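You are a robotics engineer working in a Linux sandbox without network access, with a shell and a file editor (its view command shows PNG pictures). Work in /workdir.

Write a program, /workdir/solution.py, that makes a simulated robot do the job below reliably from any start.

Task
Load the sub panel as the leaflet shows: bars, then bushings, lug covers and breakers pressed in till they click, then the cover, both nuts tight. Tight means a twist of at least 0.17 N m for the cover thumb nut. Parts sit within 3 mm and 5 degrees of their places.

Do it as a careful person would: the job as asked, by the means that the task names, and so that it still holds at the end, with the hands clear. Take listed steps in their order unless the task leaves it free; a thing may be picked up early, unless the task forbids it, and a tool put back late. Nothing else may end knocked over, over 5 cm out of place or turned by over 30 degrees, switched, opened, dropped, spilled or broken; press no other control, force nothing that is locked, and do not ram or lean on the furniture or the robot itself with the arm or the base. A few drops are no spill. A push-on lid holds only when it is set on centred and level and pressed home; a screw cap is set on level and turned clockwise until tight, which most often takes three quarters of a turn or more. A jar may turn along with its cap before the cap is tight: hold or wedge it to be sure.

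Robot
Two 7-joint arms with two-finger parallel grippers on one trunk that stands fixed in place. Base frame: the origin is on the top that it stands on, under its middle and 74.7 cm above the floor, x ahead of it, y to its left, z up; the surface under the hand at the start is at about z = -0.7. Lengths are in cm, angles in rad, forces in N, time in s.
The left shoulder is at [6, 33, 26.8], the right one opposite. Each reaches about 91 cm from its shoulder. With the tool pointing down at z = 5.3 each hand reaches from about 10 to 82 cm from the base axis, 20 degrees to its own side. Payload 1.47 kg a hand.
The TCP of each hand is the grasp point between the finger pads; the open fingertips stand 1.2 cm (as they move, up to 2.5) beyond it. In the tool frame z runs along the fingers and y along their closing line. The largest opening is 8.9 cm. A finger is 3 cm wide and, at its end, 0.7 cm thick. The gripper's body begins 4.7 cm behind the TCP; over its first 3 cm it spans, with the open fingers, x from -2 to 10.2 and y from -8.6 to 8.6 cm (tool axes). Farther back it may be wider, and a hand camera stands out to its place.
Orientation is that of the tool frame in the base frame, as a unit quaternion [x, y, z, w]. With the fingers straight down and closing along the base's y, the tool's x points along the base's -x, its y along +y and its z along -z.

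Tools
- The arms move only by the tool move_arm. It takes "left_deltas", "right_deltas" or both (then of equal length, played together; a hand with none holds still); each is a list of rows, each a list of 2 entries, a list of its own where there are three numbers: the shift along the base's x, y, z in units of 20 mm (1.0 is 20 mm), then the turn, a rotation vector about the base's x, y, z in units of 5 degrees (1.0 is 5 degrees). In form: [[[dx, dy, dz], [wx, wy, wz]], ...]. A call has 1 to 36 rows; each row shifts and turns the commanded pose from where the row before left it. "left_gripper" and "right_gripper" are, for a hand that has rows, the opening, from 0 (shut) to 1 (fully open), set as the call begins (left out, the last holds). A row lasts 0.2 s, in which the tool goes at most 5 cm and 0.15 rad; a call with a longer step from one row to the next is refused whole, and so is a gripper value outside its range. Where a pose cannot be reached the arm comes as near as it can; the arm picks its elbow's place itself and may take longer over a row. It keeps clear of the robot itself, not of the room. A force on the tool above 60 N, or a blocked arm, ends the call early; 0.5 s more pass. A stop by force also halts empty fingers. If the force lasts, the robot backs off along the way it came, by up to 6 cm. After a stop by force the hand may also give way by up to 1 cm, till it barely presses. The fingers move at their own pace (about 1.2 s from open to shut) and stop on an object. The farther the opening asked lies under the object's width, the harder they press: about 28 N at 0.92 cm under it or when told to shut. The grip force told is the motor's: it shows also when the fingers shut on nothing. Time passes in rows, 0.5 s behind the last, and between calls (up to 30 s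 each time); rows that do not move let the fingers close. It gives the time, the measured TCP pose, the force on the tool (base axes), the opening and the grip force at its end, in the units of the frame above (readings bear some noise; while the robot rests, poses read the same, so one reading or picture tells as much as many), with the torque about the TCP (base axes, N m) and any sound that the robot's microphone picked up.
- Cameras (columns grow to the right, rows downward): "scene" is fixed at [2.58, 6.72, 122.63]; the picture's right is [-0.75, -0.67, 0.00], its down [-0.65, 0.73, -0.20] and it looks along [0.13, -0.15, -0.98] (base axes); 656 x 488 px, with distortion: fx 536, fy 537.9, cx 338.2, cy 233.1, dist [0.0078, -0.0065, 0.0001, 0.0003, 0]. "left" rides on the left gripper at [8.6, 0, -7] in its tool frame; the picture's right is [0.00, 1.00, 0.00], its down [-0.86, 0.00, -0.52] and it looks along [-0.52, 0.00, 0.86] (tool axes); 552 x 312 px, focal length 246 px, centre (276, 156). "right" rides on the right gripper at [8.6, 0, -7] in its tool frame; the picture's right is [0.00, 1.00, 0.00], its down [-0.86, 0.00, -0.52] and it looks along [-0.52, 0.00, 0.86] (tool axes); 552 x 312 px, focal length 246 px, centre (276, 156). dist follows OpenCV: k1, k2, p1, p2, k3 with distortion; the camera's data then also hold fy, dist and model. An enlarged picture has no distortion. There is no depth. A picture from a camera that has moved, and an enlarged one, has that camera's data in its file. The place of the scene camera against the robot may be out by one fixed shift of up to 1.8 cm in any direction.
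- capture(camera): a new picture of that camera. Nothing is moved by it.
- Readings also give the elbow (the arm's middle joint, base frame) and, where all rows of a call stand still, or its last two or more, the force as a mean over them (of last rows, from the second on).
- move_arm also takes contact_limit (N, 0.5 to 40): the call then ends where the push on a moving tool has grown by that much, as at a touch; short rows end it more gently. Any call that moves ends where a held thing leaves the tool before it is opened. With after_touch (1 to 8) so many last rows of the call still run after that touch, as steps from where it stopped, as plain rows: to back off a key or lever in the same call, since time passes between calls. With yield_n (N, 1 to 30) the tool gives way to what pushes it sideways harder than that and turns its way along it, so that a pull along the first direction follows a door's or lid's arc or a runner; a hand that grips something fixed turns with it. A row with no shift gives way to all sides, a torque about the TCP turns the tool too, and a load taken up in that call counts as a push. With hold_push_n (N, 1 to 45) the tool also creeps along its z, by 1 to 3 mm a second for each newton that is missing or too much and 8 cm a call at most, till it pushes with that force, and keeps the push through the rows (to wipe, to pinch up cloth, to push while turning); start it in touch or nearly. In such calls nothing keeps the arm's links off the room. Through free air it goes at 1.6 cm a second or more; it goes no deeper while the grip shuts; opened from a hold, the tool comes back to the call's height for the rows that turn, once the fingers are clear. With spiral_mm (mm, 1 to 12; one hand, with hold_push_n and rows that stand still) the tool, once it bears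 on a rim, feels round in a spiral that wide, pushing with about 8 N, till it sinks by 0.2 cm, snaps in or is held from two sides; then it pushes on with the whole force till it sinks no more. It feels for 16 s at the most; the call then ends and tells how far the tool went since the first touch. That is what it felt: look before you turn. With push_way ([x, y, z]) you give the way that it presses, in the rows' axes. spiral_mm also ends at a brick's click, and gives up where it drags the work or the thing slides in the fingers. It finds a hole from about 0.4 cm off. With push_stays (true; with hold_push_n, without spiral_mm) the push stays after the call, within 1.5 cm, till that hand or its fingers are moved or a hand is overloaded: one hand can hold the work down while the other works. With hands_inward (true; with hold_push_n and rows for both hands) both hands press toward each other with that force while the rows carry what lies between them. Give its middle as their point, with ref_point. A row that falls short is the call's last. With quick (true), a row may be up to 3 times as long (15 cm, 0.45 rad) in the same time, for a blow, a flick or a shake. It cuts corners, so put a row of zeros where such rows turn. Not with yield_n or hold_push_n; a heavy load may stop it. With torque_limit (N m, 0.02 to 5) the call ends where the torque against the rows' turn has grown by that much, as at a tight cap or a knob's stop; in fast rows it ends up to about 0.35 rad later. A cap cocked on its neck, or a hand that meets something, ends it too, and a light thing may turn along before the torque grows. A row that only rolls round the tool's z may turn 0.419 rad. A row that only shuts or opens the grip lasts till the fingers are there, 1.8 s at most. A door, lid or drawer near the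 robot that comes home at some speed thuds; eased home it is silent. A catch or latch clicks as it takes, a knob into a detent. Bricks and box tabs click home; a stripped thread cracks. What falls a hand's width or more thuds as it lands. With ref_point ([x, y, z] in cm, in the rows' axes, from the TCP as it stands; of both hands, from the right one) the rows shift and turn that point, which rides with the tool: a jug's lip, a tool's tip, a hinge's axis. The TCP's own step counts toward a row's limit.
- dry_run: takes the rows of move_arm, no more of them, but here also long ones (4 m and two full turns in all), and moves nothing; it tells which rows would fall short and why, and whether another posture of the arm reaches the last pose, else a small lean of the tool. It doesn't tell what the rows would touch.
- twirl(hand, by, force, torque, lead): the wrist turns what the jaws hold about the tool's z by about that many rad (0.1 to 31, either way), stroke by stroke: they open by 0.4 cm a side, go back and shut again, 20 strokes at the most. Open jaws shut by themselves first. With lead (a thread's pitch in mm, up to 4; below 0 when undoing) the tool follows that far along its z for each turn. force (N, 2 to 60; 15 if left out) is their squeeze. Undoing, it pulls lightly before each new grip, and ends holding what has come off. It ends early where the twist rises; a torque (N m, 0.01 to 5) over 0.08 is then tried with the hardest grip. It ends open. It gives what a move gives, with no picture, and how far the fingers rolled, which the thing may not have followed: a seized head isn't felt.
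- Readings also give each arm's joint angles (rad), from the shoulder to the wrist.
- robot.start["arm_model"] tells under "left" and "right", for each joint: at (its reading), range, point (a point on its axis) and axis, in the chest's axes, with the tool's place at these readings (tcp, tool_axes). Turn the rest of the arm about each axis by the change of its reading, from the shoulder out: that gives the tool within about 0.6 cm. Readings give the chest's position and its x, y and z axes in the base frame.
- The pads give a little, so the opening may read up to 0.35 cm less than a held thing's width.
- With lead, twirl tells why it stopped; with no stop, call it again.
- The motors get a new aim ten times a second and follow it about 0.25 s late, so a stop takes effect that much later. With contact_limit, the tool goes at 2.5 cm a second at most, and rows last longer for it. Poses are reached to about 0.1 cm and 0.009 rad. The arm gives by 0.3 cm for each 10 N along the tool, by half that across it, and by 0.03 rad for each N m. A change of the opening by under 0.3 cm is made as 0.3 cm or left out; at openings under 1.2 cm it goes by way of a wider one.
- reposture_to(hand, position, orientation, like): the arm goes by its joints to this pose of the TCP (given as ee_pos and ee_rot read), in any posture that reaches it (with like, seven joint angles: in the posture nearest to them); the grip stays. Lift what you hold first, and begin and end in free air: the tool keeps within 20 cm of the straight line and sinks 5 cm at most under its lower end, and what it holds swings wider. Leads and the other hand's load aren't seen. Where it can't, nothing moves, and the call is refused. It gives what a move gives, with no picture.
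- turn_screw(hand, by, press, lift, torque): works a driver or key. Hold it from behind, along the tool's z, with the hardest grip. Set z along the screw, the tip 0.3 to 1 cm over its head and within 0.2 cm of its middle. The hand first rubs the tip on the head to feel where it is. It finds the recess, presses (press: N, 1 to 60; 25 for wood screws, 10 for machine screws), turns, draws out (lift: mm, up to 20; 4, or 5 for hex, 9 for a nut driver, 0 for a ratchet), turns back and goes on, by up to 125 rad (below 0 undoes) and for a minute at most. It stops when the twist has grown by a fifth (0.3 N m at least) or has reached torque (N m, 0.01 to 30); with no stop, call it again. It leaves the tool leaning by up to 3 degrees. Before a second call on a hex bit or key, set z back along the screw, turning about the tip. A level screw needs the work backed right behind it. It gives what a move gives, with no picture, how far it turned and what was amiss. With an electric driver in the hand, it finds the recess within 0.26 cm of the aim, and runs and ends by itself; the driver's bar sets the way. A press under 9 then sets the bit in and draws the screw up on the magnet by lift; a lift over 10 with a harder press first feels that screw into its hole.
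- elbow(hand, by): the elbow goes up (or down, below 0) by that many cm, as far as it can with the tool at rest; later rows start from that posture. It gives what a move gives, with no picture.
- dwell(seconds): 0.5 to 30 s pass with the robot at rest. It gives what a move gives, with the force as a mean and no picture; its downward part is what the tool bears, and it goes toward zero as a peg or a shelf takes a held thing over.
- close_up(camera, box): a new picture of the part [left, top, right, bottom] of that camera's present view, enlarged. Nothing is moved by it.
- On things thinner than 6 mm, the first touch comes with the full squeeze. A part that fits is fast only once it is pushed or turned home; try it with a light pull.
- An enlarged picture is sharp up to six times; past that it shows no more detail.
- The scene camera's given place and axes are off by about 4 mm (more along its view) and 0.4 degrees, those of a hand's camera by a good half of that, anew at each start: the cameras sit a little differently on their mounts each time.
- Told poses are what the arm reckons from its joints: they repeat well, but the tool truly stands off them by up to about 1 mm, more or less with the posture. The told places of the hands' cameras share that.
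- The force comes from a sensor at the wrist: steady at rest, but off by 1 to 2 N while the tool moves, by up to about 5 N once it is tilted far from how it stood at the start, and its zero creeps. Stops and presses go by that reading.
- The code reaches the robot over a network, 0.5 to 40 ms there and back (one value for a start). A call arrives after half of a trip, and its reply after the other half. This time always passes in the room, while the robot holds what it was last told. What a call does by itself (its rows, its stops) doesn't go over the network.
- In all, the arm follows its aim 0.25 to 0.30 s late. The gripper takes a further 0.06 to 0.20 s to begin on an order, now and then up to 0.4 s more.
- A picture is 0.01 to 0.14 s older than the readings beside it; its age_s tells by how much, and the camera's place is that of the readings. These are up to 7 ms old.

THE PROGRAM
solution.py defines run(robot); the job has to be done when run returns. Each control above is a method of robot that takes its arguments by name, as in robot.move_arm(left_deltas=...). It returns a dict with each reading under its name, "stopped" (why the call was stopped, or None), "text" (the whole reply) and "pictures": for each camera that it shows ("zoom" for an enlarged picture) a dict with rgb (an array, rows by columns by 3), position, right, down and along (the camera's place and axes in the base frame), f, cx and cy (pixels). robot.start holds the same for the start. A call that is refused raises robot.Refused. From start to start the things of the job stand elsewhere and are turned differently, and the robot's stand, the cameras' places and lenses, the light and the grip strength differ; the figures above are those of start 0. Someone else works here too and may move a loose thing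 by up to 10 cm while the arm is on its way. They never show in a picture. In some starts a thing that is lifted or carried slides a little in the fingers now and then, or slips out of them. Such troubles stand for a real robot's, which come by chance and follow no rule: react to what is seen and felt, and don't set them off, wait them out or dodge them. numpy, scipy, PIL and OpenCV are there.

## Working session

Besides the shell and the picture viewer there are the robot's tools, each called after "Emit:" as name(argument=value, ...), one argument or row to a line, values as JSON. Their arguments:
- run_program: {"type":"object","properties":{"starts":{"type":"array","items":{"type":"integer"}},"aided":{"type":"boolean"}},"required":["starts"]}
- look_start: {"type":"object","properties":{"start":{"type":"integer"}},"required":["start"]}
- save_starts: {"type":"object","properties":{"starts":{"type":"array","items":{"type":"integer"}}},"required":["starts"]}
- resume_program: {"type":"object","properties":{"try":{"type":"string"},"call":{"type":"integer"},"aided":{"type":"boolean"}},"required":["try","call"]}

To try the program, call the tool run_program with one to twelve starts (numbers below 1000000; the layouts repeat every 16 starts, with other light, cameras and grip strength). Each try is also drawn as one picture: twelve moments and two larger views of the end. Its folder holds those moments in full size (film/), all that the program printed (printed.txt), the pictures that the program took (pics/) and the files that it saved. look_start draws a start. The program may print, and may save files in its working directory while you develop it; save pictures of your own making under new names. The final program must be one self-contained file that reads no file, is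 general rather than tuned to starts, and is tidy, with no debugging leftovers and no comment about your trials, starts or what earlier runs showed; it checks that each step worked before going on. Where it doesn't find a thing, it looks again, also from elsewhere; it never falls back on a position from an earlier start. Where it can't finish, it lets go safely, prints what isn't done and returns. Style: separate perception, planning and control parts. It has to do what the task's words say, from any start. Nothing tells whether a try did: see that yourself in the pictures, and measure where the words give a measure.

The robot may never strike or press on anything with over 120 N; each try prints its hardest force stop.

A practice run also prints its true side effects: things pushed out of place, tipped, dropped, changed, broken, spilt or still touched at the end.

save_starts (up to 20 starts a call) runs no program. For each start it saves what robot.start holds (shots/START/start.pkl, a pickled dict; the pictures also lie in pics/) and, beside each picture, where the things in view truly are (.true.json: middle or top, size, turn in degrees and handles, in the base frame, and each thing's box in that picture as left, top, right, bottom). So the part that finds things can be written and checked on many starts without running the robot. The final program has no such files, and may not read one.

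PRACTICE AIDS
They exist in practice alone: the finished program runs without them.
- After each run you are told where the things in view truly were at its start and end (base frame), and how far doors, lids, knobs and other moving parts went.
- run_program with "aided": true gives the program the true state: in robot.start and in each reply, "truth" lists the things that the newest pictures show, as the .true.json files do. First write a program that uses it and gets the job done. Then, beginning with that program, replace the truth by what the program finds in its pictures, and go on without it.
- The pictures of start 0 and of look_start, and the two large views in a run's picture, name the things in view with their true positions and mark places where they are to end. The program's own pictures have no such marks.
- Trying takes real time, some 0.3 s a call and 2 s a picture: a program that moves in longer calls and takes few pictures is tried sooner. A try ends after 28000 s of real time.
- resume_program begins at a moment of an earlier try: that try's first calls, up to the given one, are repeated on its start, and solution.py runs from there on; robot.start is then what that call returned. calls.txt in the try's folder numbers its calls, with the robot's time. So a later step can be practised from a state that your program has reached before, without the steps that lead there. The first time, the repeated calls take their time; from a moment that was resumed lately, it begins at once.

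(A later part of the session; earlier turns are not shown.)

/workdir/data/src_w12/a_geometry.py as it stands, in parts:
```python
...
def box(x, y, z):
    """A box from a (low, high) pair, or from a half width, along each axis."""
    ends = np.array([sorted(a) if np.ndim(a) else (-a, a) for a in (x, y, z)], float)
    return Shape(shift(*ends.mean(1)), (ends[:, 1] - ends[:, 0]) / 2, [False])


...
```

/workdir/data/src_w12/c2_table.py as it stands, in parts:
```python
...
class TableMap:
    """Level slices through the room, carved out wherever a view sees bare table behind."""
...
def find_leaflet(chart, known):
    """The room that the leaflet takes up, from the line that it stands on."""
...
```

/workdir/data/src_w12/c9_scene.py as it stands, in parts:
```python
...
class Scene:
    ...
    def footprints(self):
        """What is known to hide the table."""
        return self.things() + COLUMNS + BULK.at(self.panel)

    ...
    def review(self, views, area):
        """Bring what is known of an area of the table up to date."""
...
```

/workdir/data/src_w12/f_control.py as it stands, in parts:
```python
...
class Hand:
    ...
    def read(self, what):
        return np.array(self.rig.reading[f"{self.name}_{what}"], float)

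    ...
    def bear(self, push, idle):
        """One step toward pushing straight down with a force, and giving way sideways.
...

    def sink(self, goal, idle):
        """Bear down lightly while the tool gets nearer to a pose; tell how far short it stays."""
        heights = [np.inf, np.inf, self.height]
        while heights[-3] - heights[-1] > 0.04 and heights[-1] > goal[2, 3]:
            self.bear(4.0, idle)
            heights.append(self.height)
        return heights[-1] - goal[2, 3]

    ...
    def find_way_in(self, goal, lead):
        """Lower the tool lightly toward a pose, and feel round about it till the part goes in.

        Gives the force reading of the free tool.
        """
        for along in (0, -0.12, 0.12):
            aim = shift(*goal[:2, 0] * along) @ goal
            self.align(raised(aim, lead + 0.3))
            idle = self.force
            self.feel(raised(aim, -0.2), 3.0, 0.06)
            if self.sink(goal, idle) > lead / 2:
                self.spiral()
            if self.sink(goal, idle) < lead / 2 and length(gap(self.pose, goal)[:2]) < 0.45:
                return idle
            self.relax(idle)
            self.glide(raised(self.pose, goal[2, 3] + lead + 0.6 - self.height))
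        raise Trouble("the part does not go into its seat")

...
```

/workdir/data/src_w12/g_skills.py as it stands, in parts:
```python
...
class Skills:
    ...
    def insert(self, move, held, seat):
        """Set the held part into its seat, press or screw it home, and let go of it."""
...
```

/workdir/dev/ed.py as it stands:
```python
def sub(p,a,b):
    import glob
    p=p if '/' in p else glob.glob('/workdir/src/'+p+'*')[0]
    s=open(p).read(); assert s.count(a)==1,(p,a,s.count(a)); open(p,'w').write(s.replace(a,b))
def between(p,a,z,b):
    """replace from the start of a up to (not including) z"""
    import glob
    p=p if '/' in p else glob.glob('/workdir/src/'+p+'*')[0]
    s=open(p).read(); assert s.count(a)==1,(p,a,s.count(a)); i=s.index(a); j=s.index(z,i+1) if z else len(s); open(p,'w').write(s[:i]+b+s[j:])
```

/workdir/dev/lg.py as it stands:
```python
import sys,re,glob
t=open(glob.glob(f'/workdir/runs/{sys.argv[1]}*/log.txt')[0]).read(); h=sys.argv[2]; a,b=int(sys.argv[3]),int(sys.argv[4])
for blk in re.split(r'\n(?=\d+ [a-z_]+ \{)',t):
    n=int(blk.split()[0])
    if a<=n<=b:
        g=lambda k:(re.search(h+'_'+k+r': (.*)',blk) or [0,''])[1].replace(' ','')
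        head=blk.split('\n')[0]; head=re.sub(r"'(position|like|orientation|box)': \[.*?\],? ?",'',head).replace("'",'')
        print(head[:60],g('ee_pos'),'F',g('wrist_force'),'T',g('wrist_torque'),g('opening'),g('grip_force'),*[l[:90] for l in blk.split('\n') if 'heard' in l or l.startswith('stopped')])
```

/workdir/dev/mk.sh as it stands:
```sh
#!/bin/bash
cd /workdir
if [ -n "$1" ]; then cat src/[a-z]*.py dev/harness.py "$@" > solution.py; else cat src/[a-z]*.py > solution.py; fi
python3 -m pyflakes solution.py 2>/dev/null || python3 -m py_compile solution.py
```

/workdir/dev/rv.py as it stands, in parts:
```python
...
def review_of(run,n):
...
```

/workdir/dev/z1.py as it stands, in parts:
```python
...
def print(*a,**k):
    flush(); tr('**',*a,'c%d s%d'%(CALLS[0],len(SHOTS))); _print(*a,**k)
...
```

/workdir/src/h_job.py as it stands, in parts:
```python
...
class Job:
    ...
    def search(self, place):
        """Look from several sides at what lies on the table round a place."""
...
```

View /workdir/pics/a.png

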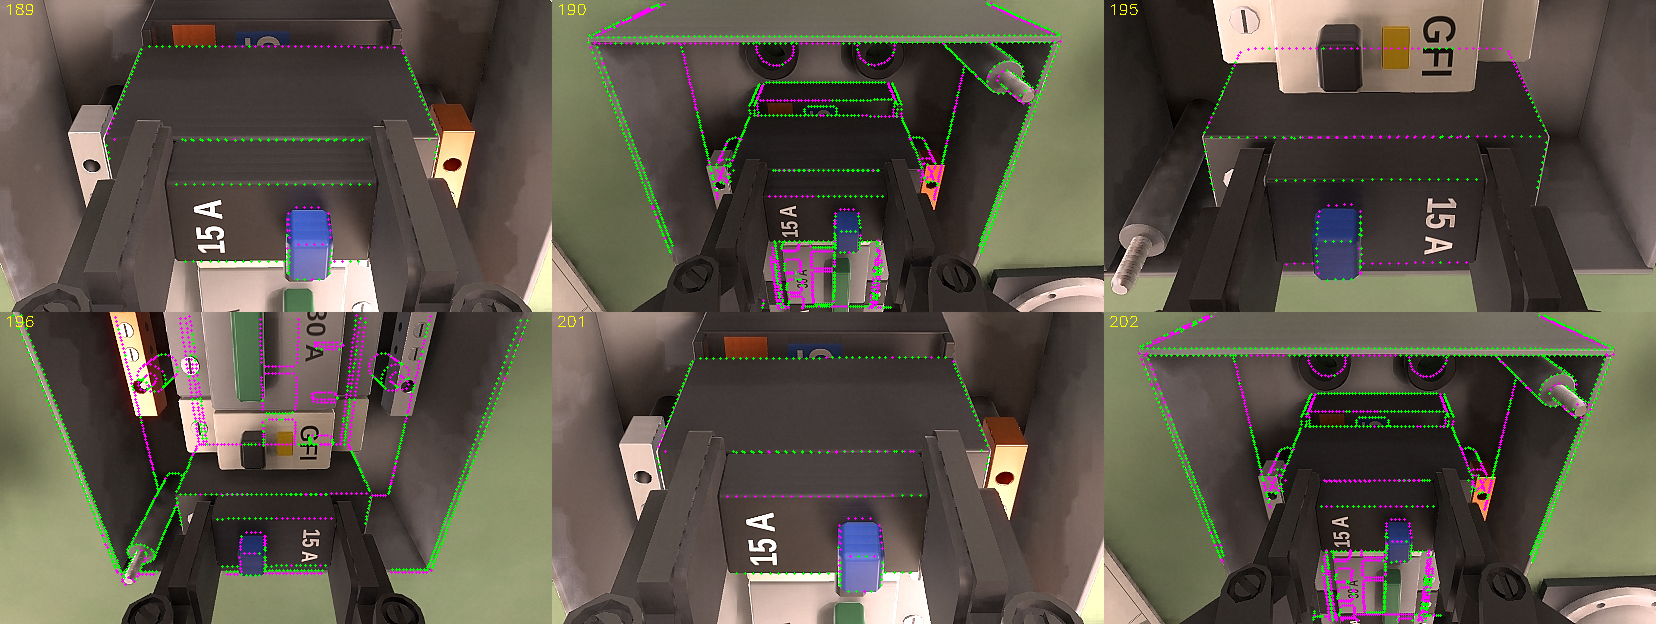

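```bash
cd /workdir && for d in runs/053_start4[1-4] runs/054_start50; do head -1 $d/trace.txt | cut -c1-60; done; cat dev/rv.py; cat src/c2_table.py
```

```text
  review [32 0] c115 t260 gone [] new  missing [] strays 10
  review [32 0] c119 t270 gone [] new  missing ['ground bar'
  review [32 0] c127 t267 gone [] new  missing [] strays 4
  review [32 0] c119 t260 gone [] new  missing [] strays 4
  review [32 0] c116 t169 gone [] new  missing [] strays 5
from lib import *
def review_of(run,n):
    f=glob.glob(f'/workdir/runs/{run}*/rv_{n}.pkl')[0]; d=load(f); S=scene_ck(f); V=shots(run); 
    lens={}
    for h,l in d['lens'].items():
        lens[h]=Lens(); vars(lens[h]).update(l)
    views=[V[i] for i in d['views']]
    for v in views: v.lens=lens[v.hand]
    return S,views,Shape(**d['area'])
# =============================================================================
# Perception: what lies where on the table
# =============================================================================

class TableMap:
    """Level slices through the room, carved out wherever a view sees bare table behind."""

    def __init__(self, views, table, area, cell):
        self.views, self.table, self.area, self.cell = views, table, area, cell
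        self.low = area.poses[0, :2, 3] - area.halves[0, :2]
        self.size = tuple(np.ceil(2 * area.halves[0, :2] / cell).astype(int))
        self.slices = {}

    def places(self, height):
        """The middles of all cells at a height over the table: (rows, columns, 3)."""
        x, y = np.meshgrid(*[self.low[k] + self.cell * np.arange(self.size[k]) for k in (0, 1)])
        return np.dstack([x, y, np.full_like(x, self.table + height)])

    def slice(self, height):
        """1 where something may be at that height over the table, 0 where nothing is."""
        height = round(height, 1)
        if height not in self.slices:
            filled = np.ones(self.size[::-1], np.float32)
            for view in self.views:
                lens = np.diag([view.focal, view.focal, 1.0])
                lens[:2, 2] = view.centre
                grid = np.diag([self.cell, self.cell, 0.0])
                grid[:, 2] = np.append(self.low, self.table + height) - view.eye
                mapping = lens @ view.camera[:3, :3].T @ grid
                seen = cv2.warpPerspective(view.clutter, mapping, self.size, borderValue=1,
                                           flags=cv2.INTER_LINEAR | cv2.WARP_INVERSE_MAP)
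                depth = (mapping[2, 0] * np.arange(self.size[0]) + mapping[2, 2]
                         + mapping[2, 1] * np.arange(self.size[1])[:, None])
                np.minimum(filled, seen, out=filled, where=depth > 0)
            self.slices[height] = filled
        return self.slices[height]

    def matches(self, shape, height, known=Shape(), count=1):
        """Scores and poses at which the shape's cut at a height suits the map, the best first.

        Cells that the known things take up speak neither for nor against it.
        """
        filled = self.slice(height).copy()
        filled[known.distance(self.places(height), 1) < 0.2] = 0.4
        section = shape.cut(height - 0.1)
        radius = length(shape.skin(1.0)[:, :2]).max()
        cells = int(radius / self.cell) + 6
        x, y = np.meshgrid(*[self.cell * np.arange(-cells, cells + 1)] * 2)
        points = np.dstack([x, y, np.full_like(x, height)])
        best, yaws, first = np.full_like(filled, -1), np.zeros_like(filled), None
        for yaw in np.linspace(0, 360, 4 * int(0.7 * radius / self.cell + 1), endpoint=False):
            away = section.at(turn("z", yaw)).distance(points) / self.cell
            inside, ring = away < -0.5, (away > 1) & (away < 4)
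            if first is None:
                first = inside
            elif (first != inside).sum() < 3:
                break
            kernel = np.float32(inside / inside.sum() - ring / ring.sum())
            scores = cv2.filter2D(filled, -1, kernel, borderType=cv2.BORDER_REPLICATE)
            yaws[scores > best] = yaw
            best = np.maximum(best, scores)
        found = []
        for _ in range(count):
            _, score, _, cell = cv2.minMaxLoc(best)
            place = self.low + self.cell * np.array(cell)
            found.append((score, shift(*place, self.table) @ turn("z", yaws[cell[::-1]])))
            cv2.circle(best, cell, int(0.6 * radius / self.cell) + 2, -1, -1)
        return found

    def boxes(self, mask, heights):
        """An upright box round each patch of a mask, the largest first."""
        contours, _ = cv2.findContours(np.uint8(mask), cv2.RETR_EXTERNAL, cv2.CHAIN_APPROX_SIMPLE)
        found = []
        for contour in sorted(contours, key=cv2.contourArea, reverse=True):
            middle, size, yaw = cv2.minAreaRect(contour)
            place = shift(*self.low + self.cell * np.array(middle), self.table) @ turn("z", yaw)
            found.append(box(*(np.array(size) + 1) * self.cell / 2, heights).at(place))
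        return union(found)

    def table_top(self):
        """A tall box over the table's top."""
        return self.boxes(ndimage.binary_opening(self.slice(0) < 0.3, iterations=3), 500)[0]

    def unexplained(self, known, top):
        """Low boxes round whatever is neither bare table nor a known thing."""
        places = self.places(0.8)
        unknown = ((self.slice(0.8) > 0.5) & (known.distance(places, 2) > 0.6)
                   & (top.distance(places) < -3) & (self.area.distance(places) < -3))
        return self.boxes(ndimage.binary_opening(unknown), (0, 1.4))


def showing(views, point, count, beyond=10):
    """The views that show a point most sharply, or miss it by few pixels."""
    return sorted((v for v in views if v.frames(v.project(point), -beyond)
                   and (point - v.eye) @ v.camera[:3, 2] > 0), key=lambda v: -v.scale(point))[:count]


def find_panel(chart):
    """The panel's pose: first from its rim, then which way round from its insides."""
    _, pose = chart.matches(BULK, RIM)[0]
    views = showing(chart.views, pose[:3, 3], 12, 40)
    found = []
    for way in (0, 180):
        guess = search(PANEL, pose @ turn("z", way), views, (1.2, 1.2, 1.2, 0, 0, 0.06),
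                       blur=0.6, spacing=1.5)
        found.append(fit(PANEL, guess, views, (1, 1, 1, 0, 0, 0.1), reach=0.6, spacing=1.0))
    pose, support = max(found, key=lambda f: f[1])
    if support < 0.25:
        raise Trouble("the panel does not show")
    return pose


def find_leaflet(chart, known):
    """The room that the leaflet takes up, from the line that it stands on."""
    score, pose = chart.matches(box((0, 10), 21.0, (0, 1)), 0.5, known)[0]
    found = [fit(LEAFLET_FACE, pose @ way, chart.views, (2, 2, 0, 0, 0, 0.1), reach=1.5, spacing=1.0)
             for way in (SAME, shift(x=10) @ turn("z", 180))]
    pose, support = max(found, key=lambda f: f[1])
    return LEAFLET.at(pose) if support > 0.25 else Shape()


def find_cover(chart, known):
    """The cover lies on a wooden rest, and may slope."""
    plate = box(15.3, 8.8, (0, 2))
    found = []
    for _, pose in chart.matches(plate, 1.6, known, 2):
        views = showing(chart.views, pose[:3, 3], 10, 250)
        pose = search(COVER.shape, raised(pose, 1.3), views, (1.5, 1.5, 1, 0.1, 0.1, 0.06),
                      blur=0.6, spacing=1.0)
        found.append(fit(COVER.shape, pose, views, (1, 1, 1, 0.1, 0.1, 0.1), reach=0.8, spacing=0.6))
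    pose, support = max(found, key=lambda f: f[1])
    return pose if support > 0.35 else None


def paint_match(kind, pose, views, blockers):
    """From 0 to 1, how well the part's colours show where they should.

    A sheen makes any paint look pale, so of those that are not, only the better half counts.
    """
    matches = []
    for k, paint in enumerate(kind.paints):
        solid, rest = kind.shape[k].at(pose), kind.shape[np.arange(len(kind.shape.poses)) != k]
        points = solid.grown(-min(0.2, 0.9 * solid.halves.min())).skin(max(0.3, solid.halves.max() / 4))
        shown = [(v, points[v.sees(points, blockers + rest.at(pose))]) for v in views]
        scores = np.concatenate([v.likeness(seen, paint) for v, seen in shown if len(seen)] or [[0.3]])
        matches.append(np.mean(scores if paint in PALE else scores[scores >= np.median(scores)]))
    return float(np.mean(matches))


def leeway_of(kind, pose):
    """How far a fit may move a lying part; only one that lies flat is sure to stay level."""
    if kind is COVER or np.abs(pose[2, :3]).max() < 0.9995:
        return np.array([1, 1, 0.5, 0.1, 0.1, 0.3])
    return np.array([1, 1, 0.1, 0, 0, 0.3])


def merits(kind, poses, views, blockers):
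    """How far the edges speak for each of some rival poses; each view may be a little off."""
    def evidence(pose, view):
        if len(views) > 1 and view.scale(pose[:3, 3]) > 16:
            pose, _ = fit(kind.shape, pose, [view], (0.05, 0.05, 0.05, 0, 0, 0), blockers, 0.3)
        return edge_evidence(kind.shape, pose[None], [view], blockers, 0.03, 0.2)[0] - 0.2

    found = [np.concatenate([evidence(pose, view) for view in views] + [[0]]) for pose in poses]
    return np.array([e.sum() for e in found]) / max(map(len, found))


def judge(kind, pose, views, blockers, trust=0.0, doubt=0.0):
    """Fit a lying part near a pose, and tell which of its lookalike poses it is in.

    Trust speaks for the given one, doubt against any that is unusual. Gives the pose,
    and from 0 to 1 how well its edges and its colours show.
    """
    leeway = leeway_of(kind, pose)
    pose, _ = fit(kind.shape, pose, views, leeway, blockers, 0.6)
    poses, edges = zip(*[fit(kind.shape, twin, views, leeway, blockers, 0.25)
                         for twin in kind.lookalikes(pose)])
    colours = [paint_match(kind, p, views, blockers) for p in poses]
    favours = [doubt * kind.is_usual(p) + trust * (p is poses[0]) for p in poses]
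    best = np.argmax(merits(kind, poses, views, blockers) + colours + favours)
    return poses[best], edges[best], colours[best]


def sightings(chart, kinds, known):
    """Likely poses for parts of these kinds, which are all of one size: (score, kind, pose)."""
    found = []
    for attitude in kinds[0].rests:
        lying = kinds[0].lying(attitude)
        body = kinds[0].shape[0].at(lying)
        height = body.skin(0.5)[:, 2].max()
        if body.rounds[0] and abs(attitude[2, 2]) < 0.5:
            height *= 0.7
        for outline, spot in chart.matches(kinds[0].shape.at(lying), height, known, len(kinds) + 6):
            if outline < 0.35:
                break
            pose, least = spot @ lying, 0.3 if outline < 0.8 else 0.15
            views, blockers = showing(chart.views, pose[:3, 3], 7), known.near(pose[:3, 3], 12)
            for kind in dict.fromkeys(kinds):
                if max(paint_match(kind, p, views, blockers) for p in kind.lookalikes(pose)[:2]) > least:
                    fitted, edges, colours = judge(kind, pose, views, blockers, doubt=0.3)
                    if edges > 0.3 and colours > least:
                        found.append((outline + edges + colours + 0.3 * kind.is_usual(fitted),
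                                      kind, fitted))
    return sorted(found, key=lambda f: -f[0])


def find_parts(chart, kinds, known):
    """Poses on the table for as many of the listed kinds as show: a list of (kind, pose)."""
    placed = []
    for size in sorted({kind.size for kind in kinds}, reverse=True):
        wanted = [kind for kind in kinds if kind.size == size]
        for score, kind, pose in sightings(chart, wanted, known):
            body = kind.shape[0].at(pose).grown(-0.4).skin(1.0)
            if kind in wanted and score > 1.9 and known.distance(body).min() > -0.1:
                wanted.remove(kind)
                placed.append((kind, pose))
                known = known + kind.shape.at(pose)
    return placed


def recognise(kind, pose, view, blockers):
    """The pose of the part that should lie close to a pose, and how like each kind of its size it looks."""
    guess = search(kind.shape, pose, [view], (1.5, 1.5, 0, 0, 0, 2 / length(kind.corners).max()),
                   blockers, 0.2, 0.3)
    trust = 0.05 if pose[2, 2] > 0.9 else 0.2
    stayed, strayed = (judge(kind, p, [view], blockers, trust) for p in (pose, guess))
    seen, edges, _ = strayed if sum(strayed[1:]) > sum(stayed[1:]) + 0.1 else stayed
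    looks = {rival: paint_match(rival, seen, [view], blockers) for rival in KINDS if rival.size == kind.size}
    if edges < 0.4 or edges + max(looks.values()) < 0.65:
        raise Lost(f"the {kind.name} is not where it was")
    if seen[2, :3] @ pose[2, :3] < 0.5:
        raise Lost(f"the {kind.name} seems to lie on another face")
    return kind.nearest_spin(seen, pose), looks


def pinpoint(kind, pose, views, blockers):
    """The exact pose of a lying part; it takes more than one view to tell its height."""
    leeway = np.append((1, 1, len(views) > 1), leeway_of(kind, pose)[3:] / 3)
    return kind.nearest_spin(fit(kind.shape, pose, views, leeway, blockers, 0.25, 0.2)[0], pose)


def shows_at(kind, pose, view, blockers):
    """Whether the view shows a part at that pose."""
    seen, support = fit(kind.shape, pose, [view], (0.1, 0.1, 0.02, 0, 0, 0), blockers, 0.25, 0.2)
    return support > 0.3 and length(gap(pose, seen)) < 0.25


def find_in_hand(kind, pose, view, blockers):
    """The pose of a held part, which may have slid and turned between the pads, and its support.

    One view tells little of depth and pitch, so the fits are kept close to their guesses.
    """
    slew = 0.03 * (kind.folds in (1, 2))
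    droop = 0.3 if kind is COVER else slew
    pivot = view.tool @ shift(z=1.2)
    shape = kind.shape.at(inverse(pivot) @ pose)
    guesses = [search(shape, pivot, [view], (x, y, z, droop, pitch, slew), blockers, 0.08, 0.2, view.tool)
               for x, y, z, pitch in ((0, 0, 0, 0), (0.1, 0.1, 1.0, 0), (0.8, 0.1, 1.0, 0.3))]
    fits = [fit(shape, guess, [view], (0.008, 0.008, 0.008, slew, 0.003 * (kind is COVER), slew), blockers,
                0.15, 0.15, view.tool) for guess in guesses]
    seen, support = fits[np.argmax(np.subtract([support for _, support in fits], (0, 0.12, 0.2)))]
    return seen @ inverse(pivot) @ pose, support
```

```bash
cd /workdir && cat src/c1_vision.py
```

```text
# =============================================================================
# Perception: pictures, and models fitted to their edges
# =============================================================================

class Lens:
    """What is learnt of one camera: how it sits on its hand, and how it shows colours."""

    def __init__(self):
        self.fix = np.eye(4)
        self.table, self.grey = np.array([-0.15, -0.25]), np.zeros(2)

    @property
    def contrast(self):
        return length(self.table - self.grey)

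    def learn_colours(self, views):
        """Most of what shows over the work area is either green table or grey."""
        area = np.stack(np.meshgrid(np.arange(15, 60), np.arange(-50, 50), 0), -1).reshape(-1, 3)
        colours = np.concatenate([v.colours(area[v.sees(area)]) for v in views
                                  if v.lens is self and v.sees(area).any()])
        tints = tint(colours[(colours.max(1) > 40) & (colours.max(1) < 240)])
        is_table = tints.sum(1) < np.percentile(tints.sum(1), 60)
        for _ in range(5):
            self.table, self.grey = (np.median(tints[k], axis=0) for k in (is_table, ~is_table))
            is_table = length(tints - self.table) < length(tints - self.grey)


class View:
    """A picture from a hand's camera, and where it was taken from."""

    def __init__(self, shot, lens, tool, opening, posture=None):
        self.rgb, self.lens, self.tool, self.posture = shot["rgb"], lens, tool, posture
        self.told = shift(*shot["position"])
        axes = np.transpose([shot["right"], shot["down"], shot["along"]])
        self.told[:3, :3] = Rotation.from_matrix(axes).as_matrix()
        self.focal, self.centre = shot["f"], np.array([shot["cx"], shot["cy"]]) - 0.5
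        self.fingers = fingers_shape(opening).grown(0.15).at(tool)

    @property
    def camera(self):
        return self.told @ self.lens.fix

    @property
    def eye(self):
        return self.camera[:3, 3]

    @cached_property
    def smooth(self):
        return cv2.GaussianBlur(self.rgb.astype(np.float32), (0, 0), 0.8)

    @cached_property
    def grain(self):
        """The slope that a faint edge has to beat."""
        return 2.5 * float(np.median(length(self.smooth[::3, 2:] - self.smooth[::3, :-2]))) + 2

    @cached_property
    def edge_field(self):
        """For each pixel the direction across its edge, as a vector of twice the angle."""
        dx, dy = (cv2.Sobel(self.smooth, -1, *order) / 4 for order in ((1, 0), (0, 1)))
        xx, yy, xy = ((a * b).sum(2) for a, b in ((dx, dx), (dy, dy), (dx, dy)))
        return np.dstack([xx - yy, 2 * xy]) / (xx + yy + 2 * self.grain ** 2)[..., None]

    def blurred_edges(self, width):
        return cv2.GaussianBlur(self.edge_field, (0, 0), width) * max(1, 0.8 * width)

    def project(self, points):
        camera = self.camera
        local = (points - camera[:3, 3]) @ camera[:3, :3]
        return self.centre + self.focal * local[..., :2] / np.maximum(local[..., 2:], 1e-3)

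    def rays(self, pixels):
        local = (pixels - self.centre) / self.focal
        return np.concatenate([local, np.ones_like(local[..., :1])], -1) @ self.camera[:3, :3].T

    def on_level(self, pixels, height):
        """The points at that height which the pixels show."""
        rays = self.rays(pixels)
        return self.eye + rays * (height - self.eye[2]) / np.minimum(rays[..., 2:], -1e-3)

    def scale(self, point):
        """Pixels to the cm at a point."""
        return self.focal / max(1.0, (point - self.eye) @ self.camera[:3, 2])

    def frames(self, pixels, border=3):
        return ((pixels > border) & (pixels < np.array(self.rgb.shape[1::-1]) - border - 1)).all(-1)

    def sees(self, points, blockers=Shape()):
        seen = self.frames(self.project(points))
        seen[seen] = ~(self.fingers + blockers).hides(self.eye, points[seen])
        return seen

    def colours(self, points):
        return sample(self.rgb, self.project(points)[None])[0].astype(float)

    def covered(self, shape):
        """A mask of the pixels that the solids cover."""
        mask, camera = np.zeros(self.rgb.shape[:2], np.uint8), self.camera
        for k, half in enumerate(shape.halves):
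            points = shape[k].skin(max(half.min(), half.max() / 4))
            points = points[(points - camera[:3, 3]) @ camera[:3, 2] > 2]
            if len(points):
                cv2.fillConvexPoly(mask, cv2.convexHull(np.int32(self.project(points))), 1)
        return mask.astype(bool)

    @cached_property
    def bare_colour(self):
        """The colour of the bare table here, or None if too little of it shows."""
        colours = self.smooth[::3, ::3].reshape(-1, 3)
        bare = length(tint(colours) - self.lens.table) < 0.3 * self.lens.contrast
        return np.median(colours[bare], axis=0) if bare.mean() > 0.03 else None

    @cached_property
    def clutter(self):
        """0 where the picture shows bare table, 1 where it shows anything else."""
        if self.bare_colour is None:
            return np.ones(self.rgb.shape[:2], np.float32)
        off = length(tint(self.smooth) - tint(self.bare_colour)) / self.lens.contrast
        dark = 1 - 2 * self.smooth[..., 1] / self.bare_colour[1]
        robot = self.covered(self.fingers + MAST + COLUMNS)
        return np.maximum.reduce([2.5 * off - 0.6, 3 * dark - 0.7, robot]).clip(0, 1).astype("f4")

    def likeness(self, points, paint):
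        """From 0 to 1, how much each point looks like the paint."""
        hue, saturation, lightness = PAINTS[paint]
        colours = self.colours(points)
        balanced = np.float32(colours / np.exp(np.insert(self.lens.grey, 1, 0)))
        hues, saturations, _ = cv2.cvtColor(balanced[None], cv2.COLOR_RGB2HSV)[0].T
        chroma = saturations * np.exp(1j * np.radians(hues - hue))
        off = np.hypot((chroma.real - saturation) / (0.11 + 0.12 * saturation),
                       chroma.imag / (0.11 + 0.05 * saturation))
        if self.bare_colour is not None:
            light = np.log((colours.max(1) + 1) / self.bare_colour[1])
            off = np.hypot(off, (np.maximum(light, -0.8) - lightness) / (0.5 + saturation))
        glare = 0.4 * (colours[:, 1] > 235)
        return np.maximum(np.exp(-off ** 2 / 2), glare) * sample(self.clutter, self.project(points)[None])[0]


def tint(rgb):
    """Red and blue against green, on a scale that brightness does not change."""
    logs = np.log(rgb + 6.0)
    return logs[..., ::2] - logs[..., 1:2]


def sample(image, pixels):
    """The image between its pixels, at an array (rows, columns, 2) of places."""
    return cv2.remap(image, pixels.astype(np.float32), None, cv2.INTER_LINEAR,
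                     borderMode=cv2.BORDER_REPLICATE)


def edge_normals(view, points, tangents):
    """Where edge points show in the view, and the direction across each edge."""
    pixels = view.project(points)
    along = view.project(points + 0.05 * tangents) - pixels
    along /= length(along)[..., None] + 1e-9
    return pixels, along[..., ::-1] * (1, -1)


def visible_edges(view, shape, pose, blockers, spacing):
    """Edge points and their directions, in the shape's frame, that the view shows."""
    points, tangents = shape.outline(moved(inverse(pose), view.eye[None])[0], spacing)
    seen = view.sees(moved(pose, points), blockers)
    return points[seen], tangents[seen]


def nearest_edges(view, pixels, normals, reach):
    """How far along its normal the likeliest edge lies from each pixel, and how clear it is."""
    steps = np.arange(-int(2 * reach) - 3, int(2 * reach) + 4) / 2
    line = pixels[:, None] + steps[:, None] * normals[:, None]
    aside = normals[:, None, ::-1] * (1.5, -1.5)
    profile = sum(sample(view.smooth, line + k * aside) for k in (-1, 0, 1)) / 3
    slope = length(profile[:, 4:] - profile[:, :-4])
    before, here, after = slope[:, :-2], slope[:, 1:-1], slope[:, 2:]
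    clear = np.where((here >= before) & (here > after), here ** 2 / (here ** 2 + view.grain ** 2), 0)
    best = np.argmax(clear * here ** 0.3 * np.exp(-(steps[3:-3] / reach) ** 2), axis=1)
    before, here, after, clear = (a[np.arange(len(best)), best] for a in (before, here, after, clear))
    between = 0.25 * (after - before) / np.maximum(2 * here - before - after, 1e-6)
    return steps[3:-3][best] + np.clip(between, -0.25, 0.25), clear


def edge_equations(view, pose, points, tangents, reach):
    """For each edge point: its miss in pixels, its weight, and how pose and lens move it."""
    placed, camera = moved(pose, points), view.camera
    pixels, normals = edge_normals(view, placed, tangents @ pose[:3, :3].T)
    misses, clear = nearest_edges(view, pixels, normals, reach)
    local = (placed - camera[:3, 3]) @ camera[:3, :3]
    across = np.concatenate([normals, -(normals * local[:, :2] / local[:, 2:]).sum(1)[:, None]], 1)
    across *= view.focal / local[:, 2:]
    pull = across @ camera[:3, :3].T
    by_pose = np.concatenate([pull, np.cross(placed - pose[:3, 3], pull)], 1)
    by_lens = -np.concatenate([across, np.cross(local, across)], 1)
    return misses, clear, by_pose, by_lens


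def robust_step(slopes, misses, weights, reach, drift, leeway):
    """The step that explains the misses best, where going far beyond the leeway costs."""
    step, stiffness = np.zeros(len(leeway)), 1 / np.maximum(leeway, 1e-5) ** 2
    for width in (reach, reach / 2, reach / 3):
        trust = weights / (1 + ((misses - slopes @ step) / width) ** 2) ** 2
        normal = slopes.T @ (slopes * trust[:, None]) + np.diag(stiffness)
        step = np.linalg.solve(normal, slopes.T @ (trust * misses) - stiffness * drift)
    return step


def fit(shape, pose, views, leeway, blockers=Shape(), reach=0.4, spacing=0.3, frame=SAME):
    """Draw a pose onto the edges in the views, from up to about reach cm away.

    The leeway tells how far it may go along and about each axis of the frame.
    Gives the pose and the share of its edges that the views bear out.
    """
    prior, support, axes = pose, 0.0, np.kron(np.eye(2), frame[:3, :3])
    for stage, share in enumerate((1, 0.7, 0.5, 0.35, 0.25, 0.15, 0.1)):
        if stage in (0, 3):
            edges = [(v, *visible_edges(v, shape, pose, blockers, spacing)) for v in views]
            edges = [e for e in edges if len(e[1]) > 3]
        if not edges:
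            return pose, 0.0
        scales = np.array([view.scale(pose[:3, 3]) for view, _, _ in edges])
        reaches = np.maximum(1.5, max(0.04, share * reach) * scales)
        rows = [edge_equations(v, pose, p, t, r) for (v, p, t), r in zip(edges, reaches)]
        misses, clear, slopes, _ = map(np.concatenate, zip(*rows))
        pose = nudged(pose, axes @ robust_step(slopes @ axes, misses, clear, np.mean(reaches),
                                               gap(prior, pose) @ axes, np.array(leeway, float)))
        allowed = np.repeat(np.maximum(1.3, 0.045 * scales), [len(p) for _, p, _ in edges])
        support = float(np.mean(clear * (np.abs(misses) < allowed)))
    return pose, support


def edge_evidence(shape, poses, views, blockers=Shape(), blur=0.15, spacing=0.5):
    """How well the views bear out each edge point, at each of many poses near the first."""
    evidence = [np.zeros((len(poses), 1))]
    for view in views:
        points, tangents = visible_edges(view, shape, poses[0], blockers, spacing)
        if len(points) < 4:
            continue
        doubled = view.blurred_edges(round(max(0.6, blur * view.scale(poses[0][:3, 3])), 1))
        pixels, n = edge_normals(view, moved(poses, points),
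                                 tangents @ np.swapaxes(poses[:, :3, :3], 1, 2))
        found = sample(doubled, pixels)
        evidence.append((found[..., 0] * (n[..., 0] ** 2 - n[..., 1] ** 2)
                         + found[..., 1] * 2 * n[..., 0] * n[..., 1]) * view.frames(pixels))
    return np.hstack(evidence)


def search(shape, pose, views, scatter, blockers=Shape(), blur=0.3, spacing=0.5, frame=SAME):
    """The best pose among random ones about a guess, drawn ever closer."""
    guesses, axes = pose[None], np.kron(np.eye(2), frame[:3, :3])
    for share in (1, 0.4, 0.15):
        steps = (RANDOM.uniform(-share, share, (700, 6)) * scatter) @ axes.T
        steps[0] = 0
        poses = guesses[np.arange(len(steps)) % len(guesses)].copy()
        poses[:, :3, :3] = Rotation.from_rotvec(steps[:, 3:]).as_matrix() @ poses[:, :3, :3]
        poses[:, :3, 3] += steps[:, :3]
        scores = edge_evidence(shape, poses, views, blockers, blur * share ** 0.5, spacing).sum(1)
        guesses = poses[np.argsort(-scores)[:6]]
    return guesses[0]


def pad_edges(view):
    """The edges of the open fingers' pads that the view shows, in the tool's frame."""
    points, tangents = PADS.outline(moved(inverse(view.tool), view.eye[None])[0], 0.6)
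    seen = view.frames(view.project(moved(view.tool, points))) & (points[:, 2] > -2.4)
    return points[seen], tangents[seen]


def calibrate(pose, stations):
    """Fit the panel's pose together with the way each camera sits on its hand.

    Each station holds the views from one posture, in which the arm may be a little off.
    The panel shows how a camera is turned; the open fingers beside it show where it is.
    """
    fits = [fit(PANEL, search(PANEL, pose, views, (0.8, 0.8, 0.8, 0, 0, 0.015), blur=0.4, spacing=1.2),
                views, (1, 1, 1, 0.1, 0.1, 0.1), spacing=0.8) for views in stations]
    stations = [views for views, (_, support) in zip(stations, fits) if support > 0.5]
    if len(stations) < 4:
        raise Trouble("the panel does not show clearly")
    offsets = np.array([gap(pose, seen)[:3] for seen, support in fits if support > 0.5])
    lenses = list(dict.fromkeys(views[0].lens for views in stations))
    leeway = np.array([9, 9, 9, 0, 0, 1] + [0.3, 0.3, 0.3, 0.01, 0.01, 0.01] * len(lenses)
                      + [0.05] * offsets.size)

    def equations(view, owner, edges, reach, station=None):
        misses, clear, by_pose, by_lens = edge_equations(
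            view, owner, *edges, max(1.5, reach * view.scale(owner[:3, 3])))
        slopes = ([by_pose * (station is not None)] + [by_lens * (k is view.lens) for k in lenses]
                  + [by_pose[:, :3] * (k == station) for k in range(len(stations))])
        return np.hstack(slopes), misses, clear

    for stage, reach in enumerate((0.3, 0.25, 0.4, 0.3, 0.2, 0.15, 0.1, 0.1)):
        rows = []
        for station, views in enumerate(stations):
            seen = shift(*offsets[station]) @ pose
            for view in views:
                edges, pads = visible_edges(view, PANEL, seen, Shape(), 0.6), pad_edges(view)
                if len(edges[0]) > 3:
                    rows.append(equations(view, seen, edges, reach, station))
                if len(pads[0]) > 3 and stage > 1:
                    rows.append(equations(view, view.tool, pads, reach))
        drift = np.concatenate([np.zeros(6), *(gap(SAME, k.fix) for k in lenses), *offsets])
        step = robust_step(*map(np.concatenate, zip(*rows)), 25 * reach, drift, leeway)
        pose, offsets = nudged(pose, step[:6]), offsets + step[-offsets.size:].reshape(-1, 3)
        for lens, change in zip(lenses, step[6:-offsets.size].reshape(-1, 6)):
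            lens.fix = lens.fix @ twist(change)
    return pose
```

```bash
cd /workdir && cat > dev/r3.py <<'E'
from rv import *
import resource
rss=lambda:resource.getrusage(resource.RUSAGE_SELF).ru_maxrss//1024
print('base',rss())
S,views,area=review_of('059_start85',121); print(len(views),'loaded',rss()); t0=time.time()
chart=TableMap(views,S.table,box((-12, 90), 110, 500),0.5); find_leaflet(chart,S.footprints()); print('leaflet',rss(),time.time()-t0)
S.review(views,area); print('review',rss(),time.time()-t0)
E
cd dev && python3 r3.py
```

```text
base 83
72 loaded 205
leaflet 353 1.3162603378295898
review 473 26.230981588363647
```

```bash
cd /workdir && python3 - <<'E'
import glob,re
n=0
for f in sorted(glob.glob('runs/05[0-39]*/trace.txt')+glob.glob('runs/04[5-9]*/trace.txt')):
    L=open(f).read().split('\n'); cur=''
    for i,l in enumerate(L):
        if not l.startswith((' ','*')): cur=l
        if 'breaker' in cur and 'SEAT' in cur and l.startswith('    ['):
            n+=1
            if 'spiral' in l or '!' not in l:
                print(f[5:16],cur[:18],' '.join(re.findall(r'(?:spiral)?\[.*?\]',l)),'CLICK '+re.findall(r'\S+!',l)[0] if '!' in l else 'no click')
print(n)
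E
```

```text
047_start35 15 A breaker right [-0.03,-0.01>1.35] spiral[-0.95,0.16>0.02] no click
047_start35 30 A breaker right [-0.05,0.07>0.75] spiral[-0.21,-0.13>0.09] CLICK -0.04/21!
047_start37 15 A breaker right [0.02,0.05>0.60] spiral[0.08,0.01>-0.05] CLICK -0.16/20(7)!
053_start33 30 A breaker right [0.01,-0.01>1.17] spiral[-0.56,-0.04>0.10] no click
053_start41 15 A breaker right [-0.05,-0.08>1.03] spiral[-0.44,-0.17>-0.03] CLICK -0.36/36(5)!
053_start46 30 A breaker right [-0.09,0.02>1.14] spiral[-0.26,0.02>0.11] CLICK -0.09/38(8)!
059_start85 15 A breaker left  [0.05,-0.02>0.98] spiral[-0.23,0.13>0.42] no click
059_start85 15 A breaker left  [-0.03,0.04>1.31] spiral[-0.35,-0.23>0.08] no click
059_start89 20 A breaker right [-0.11,-0.10>1.27] spiral[-0.31,-0.03>-0.07] CLICK -0.16/14!
82
```

```bash
cd /workdir && python3 - <<'E'
import glob,re
import numpy as np
first=[]
for f in sorted(glob.glob('runs/05[0-39]*/trace.txt')+glob.glob('runs/04[5-9]*/trace.txt')):
    L=open(f).read().split('\n'); cur=''
    for i,l in enumerate(L):
        if not l.startswith((' ','*')): cur=l
        if 'breaker' in cur and 'SEAT' in cur and l.startswith('    ['):
            x,y,z=map(float,re.search(r'\[(.*?),(.*?)>(.*?)\]',l).groups()); first.append((z,x,y))
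            if 'spiral' in l:
                print(f[5:16],cur[:18],cur[-12:],L[i-1][8:]); print(l[:l.index('spiral')+70])
first=np.array(sorted(first)); print(np.round(first[:,0],2))
E
cd dev; python3 lg.py 059_start85 left 949 962; python3 lg.py 059_start85 left 1003 1021
```

```text
047_start35 15 A breaker right 8 c607 t1061  [-0.00 0.03 -0.00] [-0.2 -0.0 0.1] 0.72 s164 panel [0.01 0.03 0.08] 0.69
    [-0.03,-0.01>1.35] 1.30/2 1.26/0 1.09/1 0.97/0 0.89/1 0.69/0 0.67/2 0.66/2 spiral[-0.95,0.16>0.02] -0.00/2(7) | 0.01/6 -0.00/11 -0.01/14 -0.02/17
047_start35 30 A breaker right 5 c781 t1400  [-0.00 -0.02 -0.01] [0.3 -0.0 0.6] 0.72 s185 panel [0.00 0.03 0.08] 0.76
    [-0.05,0.07>0.75] 0.71/1 0.71/2 spiral[-0.21,-0.13>0.09] 0.09/5(6) 0.09/5(6) | 0.08/8 0.06/12 0.06/16 
047_start37 15 A breaker right 7 c905 t1558  [-0.01 -0.02 0.45] [-0.2 -0.0 -0.7] 0.86 s236 panel [-0.08 -0.02 0.05] 0.80
    [0.02,0.05>0.60] 0.60/1 0.60/4 spiral[0.08,0.01>-0.05] | -0.05/5 -0.07/11(6) -0.07/13(5) -0.08/16(6) 
053_start33 30 A breaker right 7 c867 t1432  [0.02 -0.09 0.01] [0.8 0.0 0.4] 0.83 s216 panel [0.02 -0.03 0.06] 0.86
    [0.01,-0.01>1.17] 1.11/1 1.00/2 1.00/2 0.78/-0 0.74/1 0.67/4 0.66/4 0.66/4 spiral[-0.56,-0.04>0.10] 0.11/3(6) 0.11/8 | 0.11/8 0.11/12 0.10/19(4) 
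053_start41 15 A breaker right 1 c719 t1126  [0.02 -0.06 0.23] [0.4 -0.0 -0.7] 0.71 s204 panel [0.01 -0.01 0.05] 0.79
    [-0.05,-0.08>1.03] 1.03/2 0.95/2 0.85/2 0.77/2 0.76/2 0.63/2 0.59/2 0.59/2 0.59/3 spiral[-0.44,-0.17>-0.03] | -0.04/7(5) -0.09/12 -0.12/15 -0.19/19 -0.2
053_start46 30 A breaker right 5 c650 t1024  [0.03 -0.05 0.02] [0.7 -0.0 -0.0] 0.85 s159 panel [0.03 -0.05 0.09] 0.73
    [-0.09,0.02>1.14] 0.91/0 0.90/-0 0.77/1 0.73/2 0.71/2 0.70/4 spiral[-0.26,0.02>0.11] 0.10/2(4) 0.10/5 | 0.10/5 0.09/11 0.08/14 0.06
059_start85 15 A breaker left  7 c927 t4657  [0.00 -0.04 -0.01] [0.3 0.0 0.4] 0.83 s189 panel [0.01 -0.02 0.05] 0.79
    [0.05,-0.02>0.98] 0.95/4 0.95/4 spiral[-0.23,0.13>0.42] 0.42/4 0.42/5 | 0.41/7 0.39/12 0.37/16 0.33/21
059_start85 15 A breaker left  7 c983 t4764  [-0.00 -0.06 -0.01] [0.6 0.0 0.2] 0.74 s195 panel [0.10 -0.00 0.07] 0.77
    [-0.03,0.04>1.31] 1.26/1 1.19/1 1.12/2 1.07/2 0.91/1 0.82/2 0.77/2 0.66/2 0.60/2 0.58/2 0.58/2 spiral[-0.35,-0.23>0.08] 0.07/4 0.07/4 | 0.07/7 0.06/13 0.01/17(4) 0.0
059_start89 20 A breaker right 8 c580 t3949  [-0.02 -0.11 -0.02] [1.0 0.0 0.6] 0.76 s141 panel [-0.06 -0.00 0.08] 0.81
    [-0.11,-0.10>1.27] 1.13/-0 1.13/1 1.02/1 0.97/3 0.96/3 0.92/3 0.89/2 0.84/3 0.85/3 0.84/3 spiral[-0.31,-0.03>-0.07] | -0.08/6 -0.08/10 -0.16/14! -0.16/5(5) -0.1
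[-0.07 -0.06 -0.03 -0.02 -0.01 -0.01  0.    0.02  0.03  0.04  0.05  0.05
  0.05  0.05  0.06  0.06  0.06  0.07  0.07  0.08  0.08  0.08  0.08  0.08
  0.09  0.09  0.09  0.1   0.1   0.1   0.11  0.11  0.12  0.13  0.14  0.14
  0.16  0.18  0.19  0.19  0.29  0.3   0.42  0.46  0.46  0.48  0.5   0.5
  0.52  0.53  0.55  0.55  0.55  0.56  0.57  0.58  0.6   0.63  0.65  0.66
  0.67  0.68  0.71  0.75  0.75  0.75  0.84  0.85  0.89  0.98  1.03  1.04
  1.05  1.05  1.11  1.14  1.17  1.17  1.26  1.27  1.31  1.35]
949 move_arm {contact_limit: 6.0} [30.32,4.11,12.51] F [-0.1,-0.1,-0.3] T [0.01,-0.01,0.0] 4.42 27.5
950 close_up {camera: left, }  F  T   
951 close_up {camera: left, }  F  T   
952 move_arm {contact_limit: 8.0} [30.37,4.64,11.75] F [0.1,0.1,-0.5] T [-0.01,0.0,-0.01] 4.42 27.3
953 move_arm {contact_limit: 8.0} [30.34,4.51,11.74] F [0.2,0.0,-1.0] T [0.0,0.02,-0.01] 4.42 27.8
954 move_arm {contact_limit: 8.0} [30.34,4.53,11.72] F [0.1,0.0,-0.8] T [0.01,0.02,-0.01] 4.42 28.3
955 move_arm {contact_limit: 3.0} [30.36,4.52,11.3] F [0.1,0.0,-0.6] T [-0.01,0.0,0.0] 4.42 27.9 stopped in row 11 (left hand): the force on the tool changed by as much as was asked; the 
956 move_arm {} [30.34,4.52,11.27] F [-0.9,0.7,3.3] T [0.05,-0.01,0.02] 4.42 28.0
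957 move_arm {} [30.34,4.52,11.27] F [-0.7,0.5,3.6] T [0.05,-0.02,0.02] 4.42 27.6
958 move_arm {hold_push_n: 8, spiral_mm: 3, push_way: [0, 0, [30.22,4.81,10.74] F [0.2,-1.0,-0.7] T [-0.04,0.0,0.02] 4.42 27.7 stopped in row 6 (left hand): it sank and bears again, or is held from two sides; the comm
959 move_arm {} [30.29,4.81,10.74] F [1.1,0.3,2.9] T [-0.02,0.09,-0.02] 4.42 28.1
960 move_arm {} [30.29,4.81,10.74] F [0.9,0.3,4.0] T [-0.02,0.11,-0.02] 4.42 27.6
961 move_arm {} [30.31,4.81,10.73] F [0.6,0.8,6.0] T [0.0,0.21,-0.03] 4.42 27.5
962 move_arm {} [30.32,4.77,10.71] F [0.2,1.9,10.7] T [0.08,0.46,-0.09] 4.42 28.0
1003 move_arm {} [30.3,4.23,19.31] F [0.3,-0.3,-0.7] T [0.05,0.05,-0.01] 4.42 28.1
1004 move_arm {contact_limit: 6.0} [30.3,4.24,12.47] F [0.4,-0.3,-1.0] T [0.06,0.05,-0.01] 4.42 28.0
1005 close_up {camera: left, }  F  T   
1006 close_up {camera: left, }  F  T   
1007 move_arm {contact_limit: 8.0} [30.31,4.68,11.75] F [0.1,-1.1,-0.5] T [-0.06,0.02,-0.04] 4.42 27.5
1008 move_arm {contact_limit: 8.0} [30.32,4.71,11.66] F [0.1,-3.2,-1.3] T [-0.06,0.0,0.0] 4.42 27.8
1009 move_arm {contact_limit: 3.0} [30.35,4.7,11.58] F [0.3,-1.9,-1.3] T [0.05,0.03,-0.02] 4.42 27.6 stopped in row 4 (left hand): the force on the tool changed by as much as was asked; the c
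1010 move_arm {} [30.33,4.71,11.53] F [1.4,-3.0,0.0] T [-0.03,0.05,0.0] 4.42 28.2
1011 move_arm {} [30.33,4.71,11.46] F [-0.5,-2.7,0.0] T [-0.03,0.04,0.02] 4.42 28.7
1012 move_arm {} [30.38,4.71,11.39] F [0.2,-2.8,0.3] T [-0.03,0.11,0.01] 4.42 28.2
1013 move_arm {} [30.36,4.72,11.34] F [1.0,-3.3,0.2] T [-0.04,0.04,-0.01] 4.42 28.0
1014 move_arm {} [30.37,4.69,11.18] F [-0.2,-3.2,0.1] T [-0.07,0.01,0.01] 4.42 27.6
1015 move_arm {} [30.37,4.69,11.09] F [-0.2,-2.9,0.4] T [-0.07,0.03,0.01] 4.42 27.9
1016 move_arm {} [30.33,4.71,11.04] F [0.7,-3.4,0.3] T [-0.05,0.0,0.0] 4.42 28.0
1017 move_arm {} [30.35,4.69,10.93] F [-0.1,-3.3,0.6] T [-0.01,0.09,0.02] 4.42 27.7
1018 move_arm {} [30.37,4.7,10.87] F [-0.1,-2.7,0.6] T [-0.12,0.06,0.01] 4.42 27.7
1019 move_arm {} [30.35,4.71,10.85] F [0.6,-2.9,1.1] T [-0.13,-0.01,-0.01] 4.42 27.6
1020 move_arm {} [30.35,4.71,10.85] F [0.5,-2.9,1.1] T [-0.13,-0.02,0.0] 4.42 28.1
1021 move_arm {hold_push_n: 8, spiral_mm: 3, push_way: [0, 0 [30.07,4.39,10.35] F [1.6,-3.0,2.2] T [-0.32,-0.29,0.67] 4.42 28.3
```

```bash
cd /workdir && python3 - <<'E'
import sys; sys.path.insert(0,'dev')
from ed import *
sub('f_','''    def sink(self, goal, idle):''','''    def sink(self, goal, idle, push=4.0):''')
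sub('f_','''            self.bear(4.0, idle)
            heights''','''            self.bear(push, idle)
            heights''')
sub('f_','''            if self.sink(goal, idle) > lead / 2:
''','''            if all(self.sink(goal, idle, push) > lead / 2 for push in (4.0, 7.5)):
''')
sub('c1_','''    @cached_property
    def smooth(self):''','''    @property
    @lru_cache(maxsize=16)
    def smooth(self):''')
sub('c1_','''    @cached_property
    def edge_field(self):''','''    @property
    @lru_cache(maxsize=16)
    def edge_field(self):''')
E
cd dev && python3 r3.py; cd ..; dev/mk.sh dev/z1.py; rm -rf runs/059_start8[0-46-8] runs/059_start9[01]
```

```text
base 83
72 loaded 205
leaflet 233 1.3449313640594482
review 290 30.582958698272705
```

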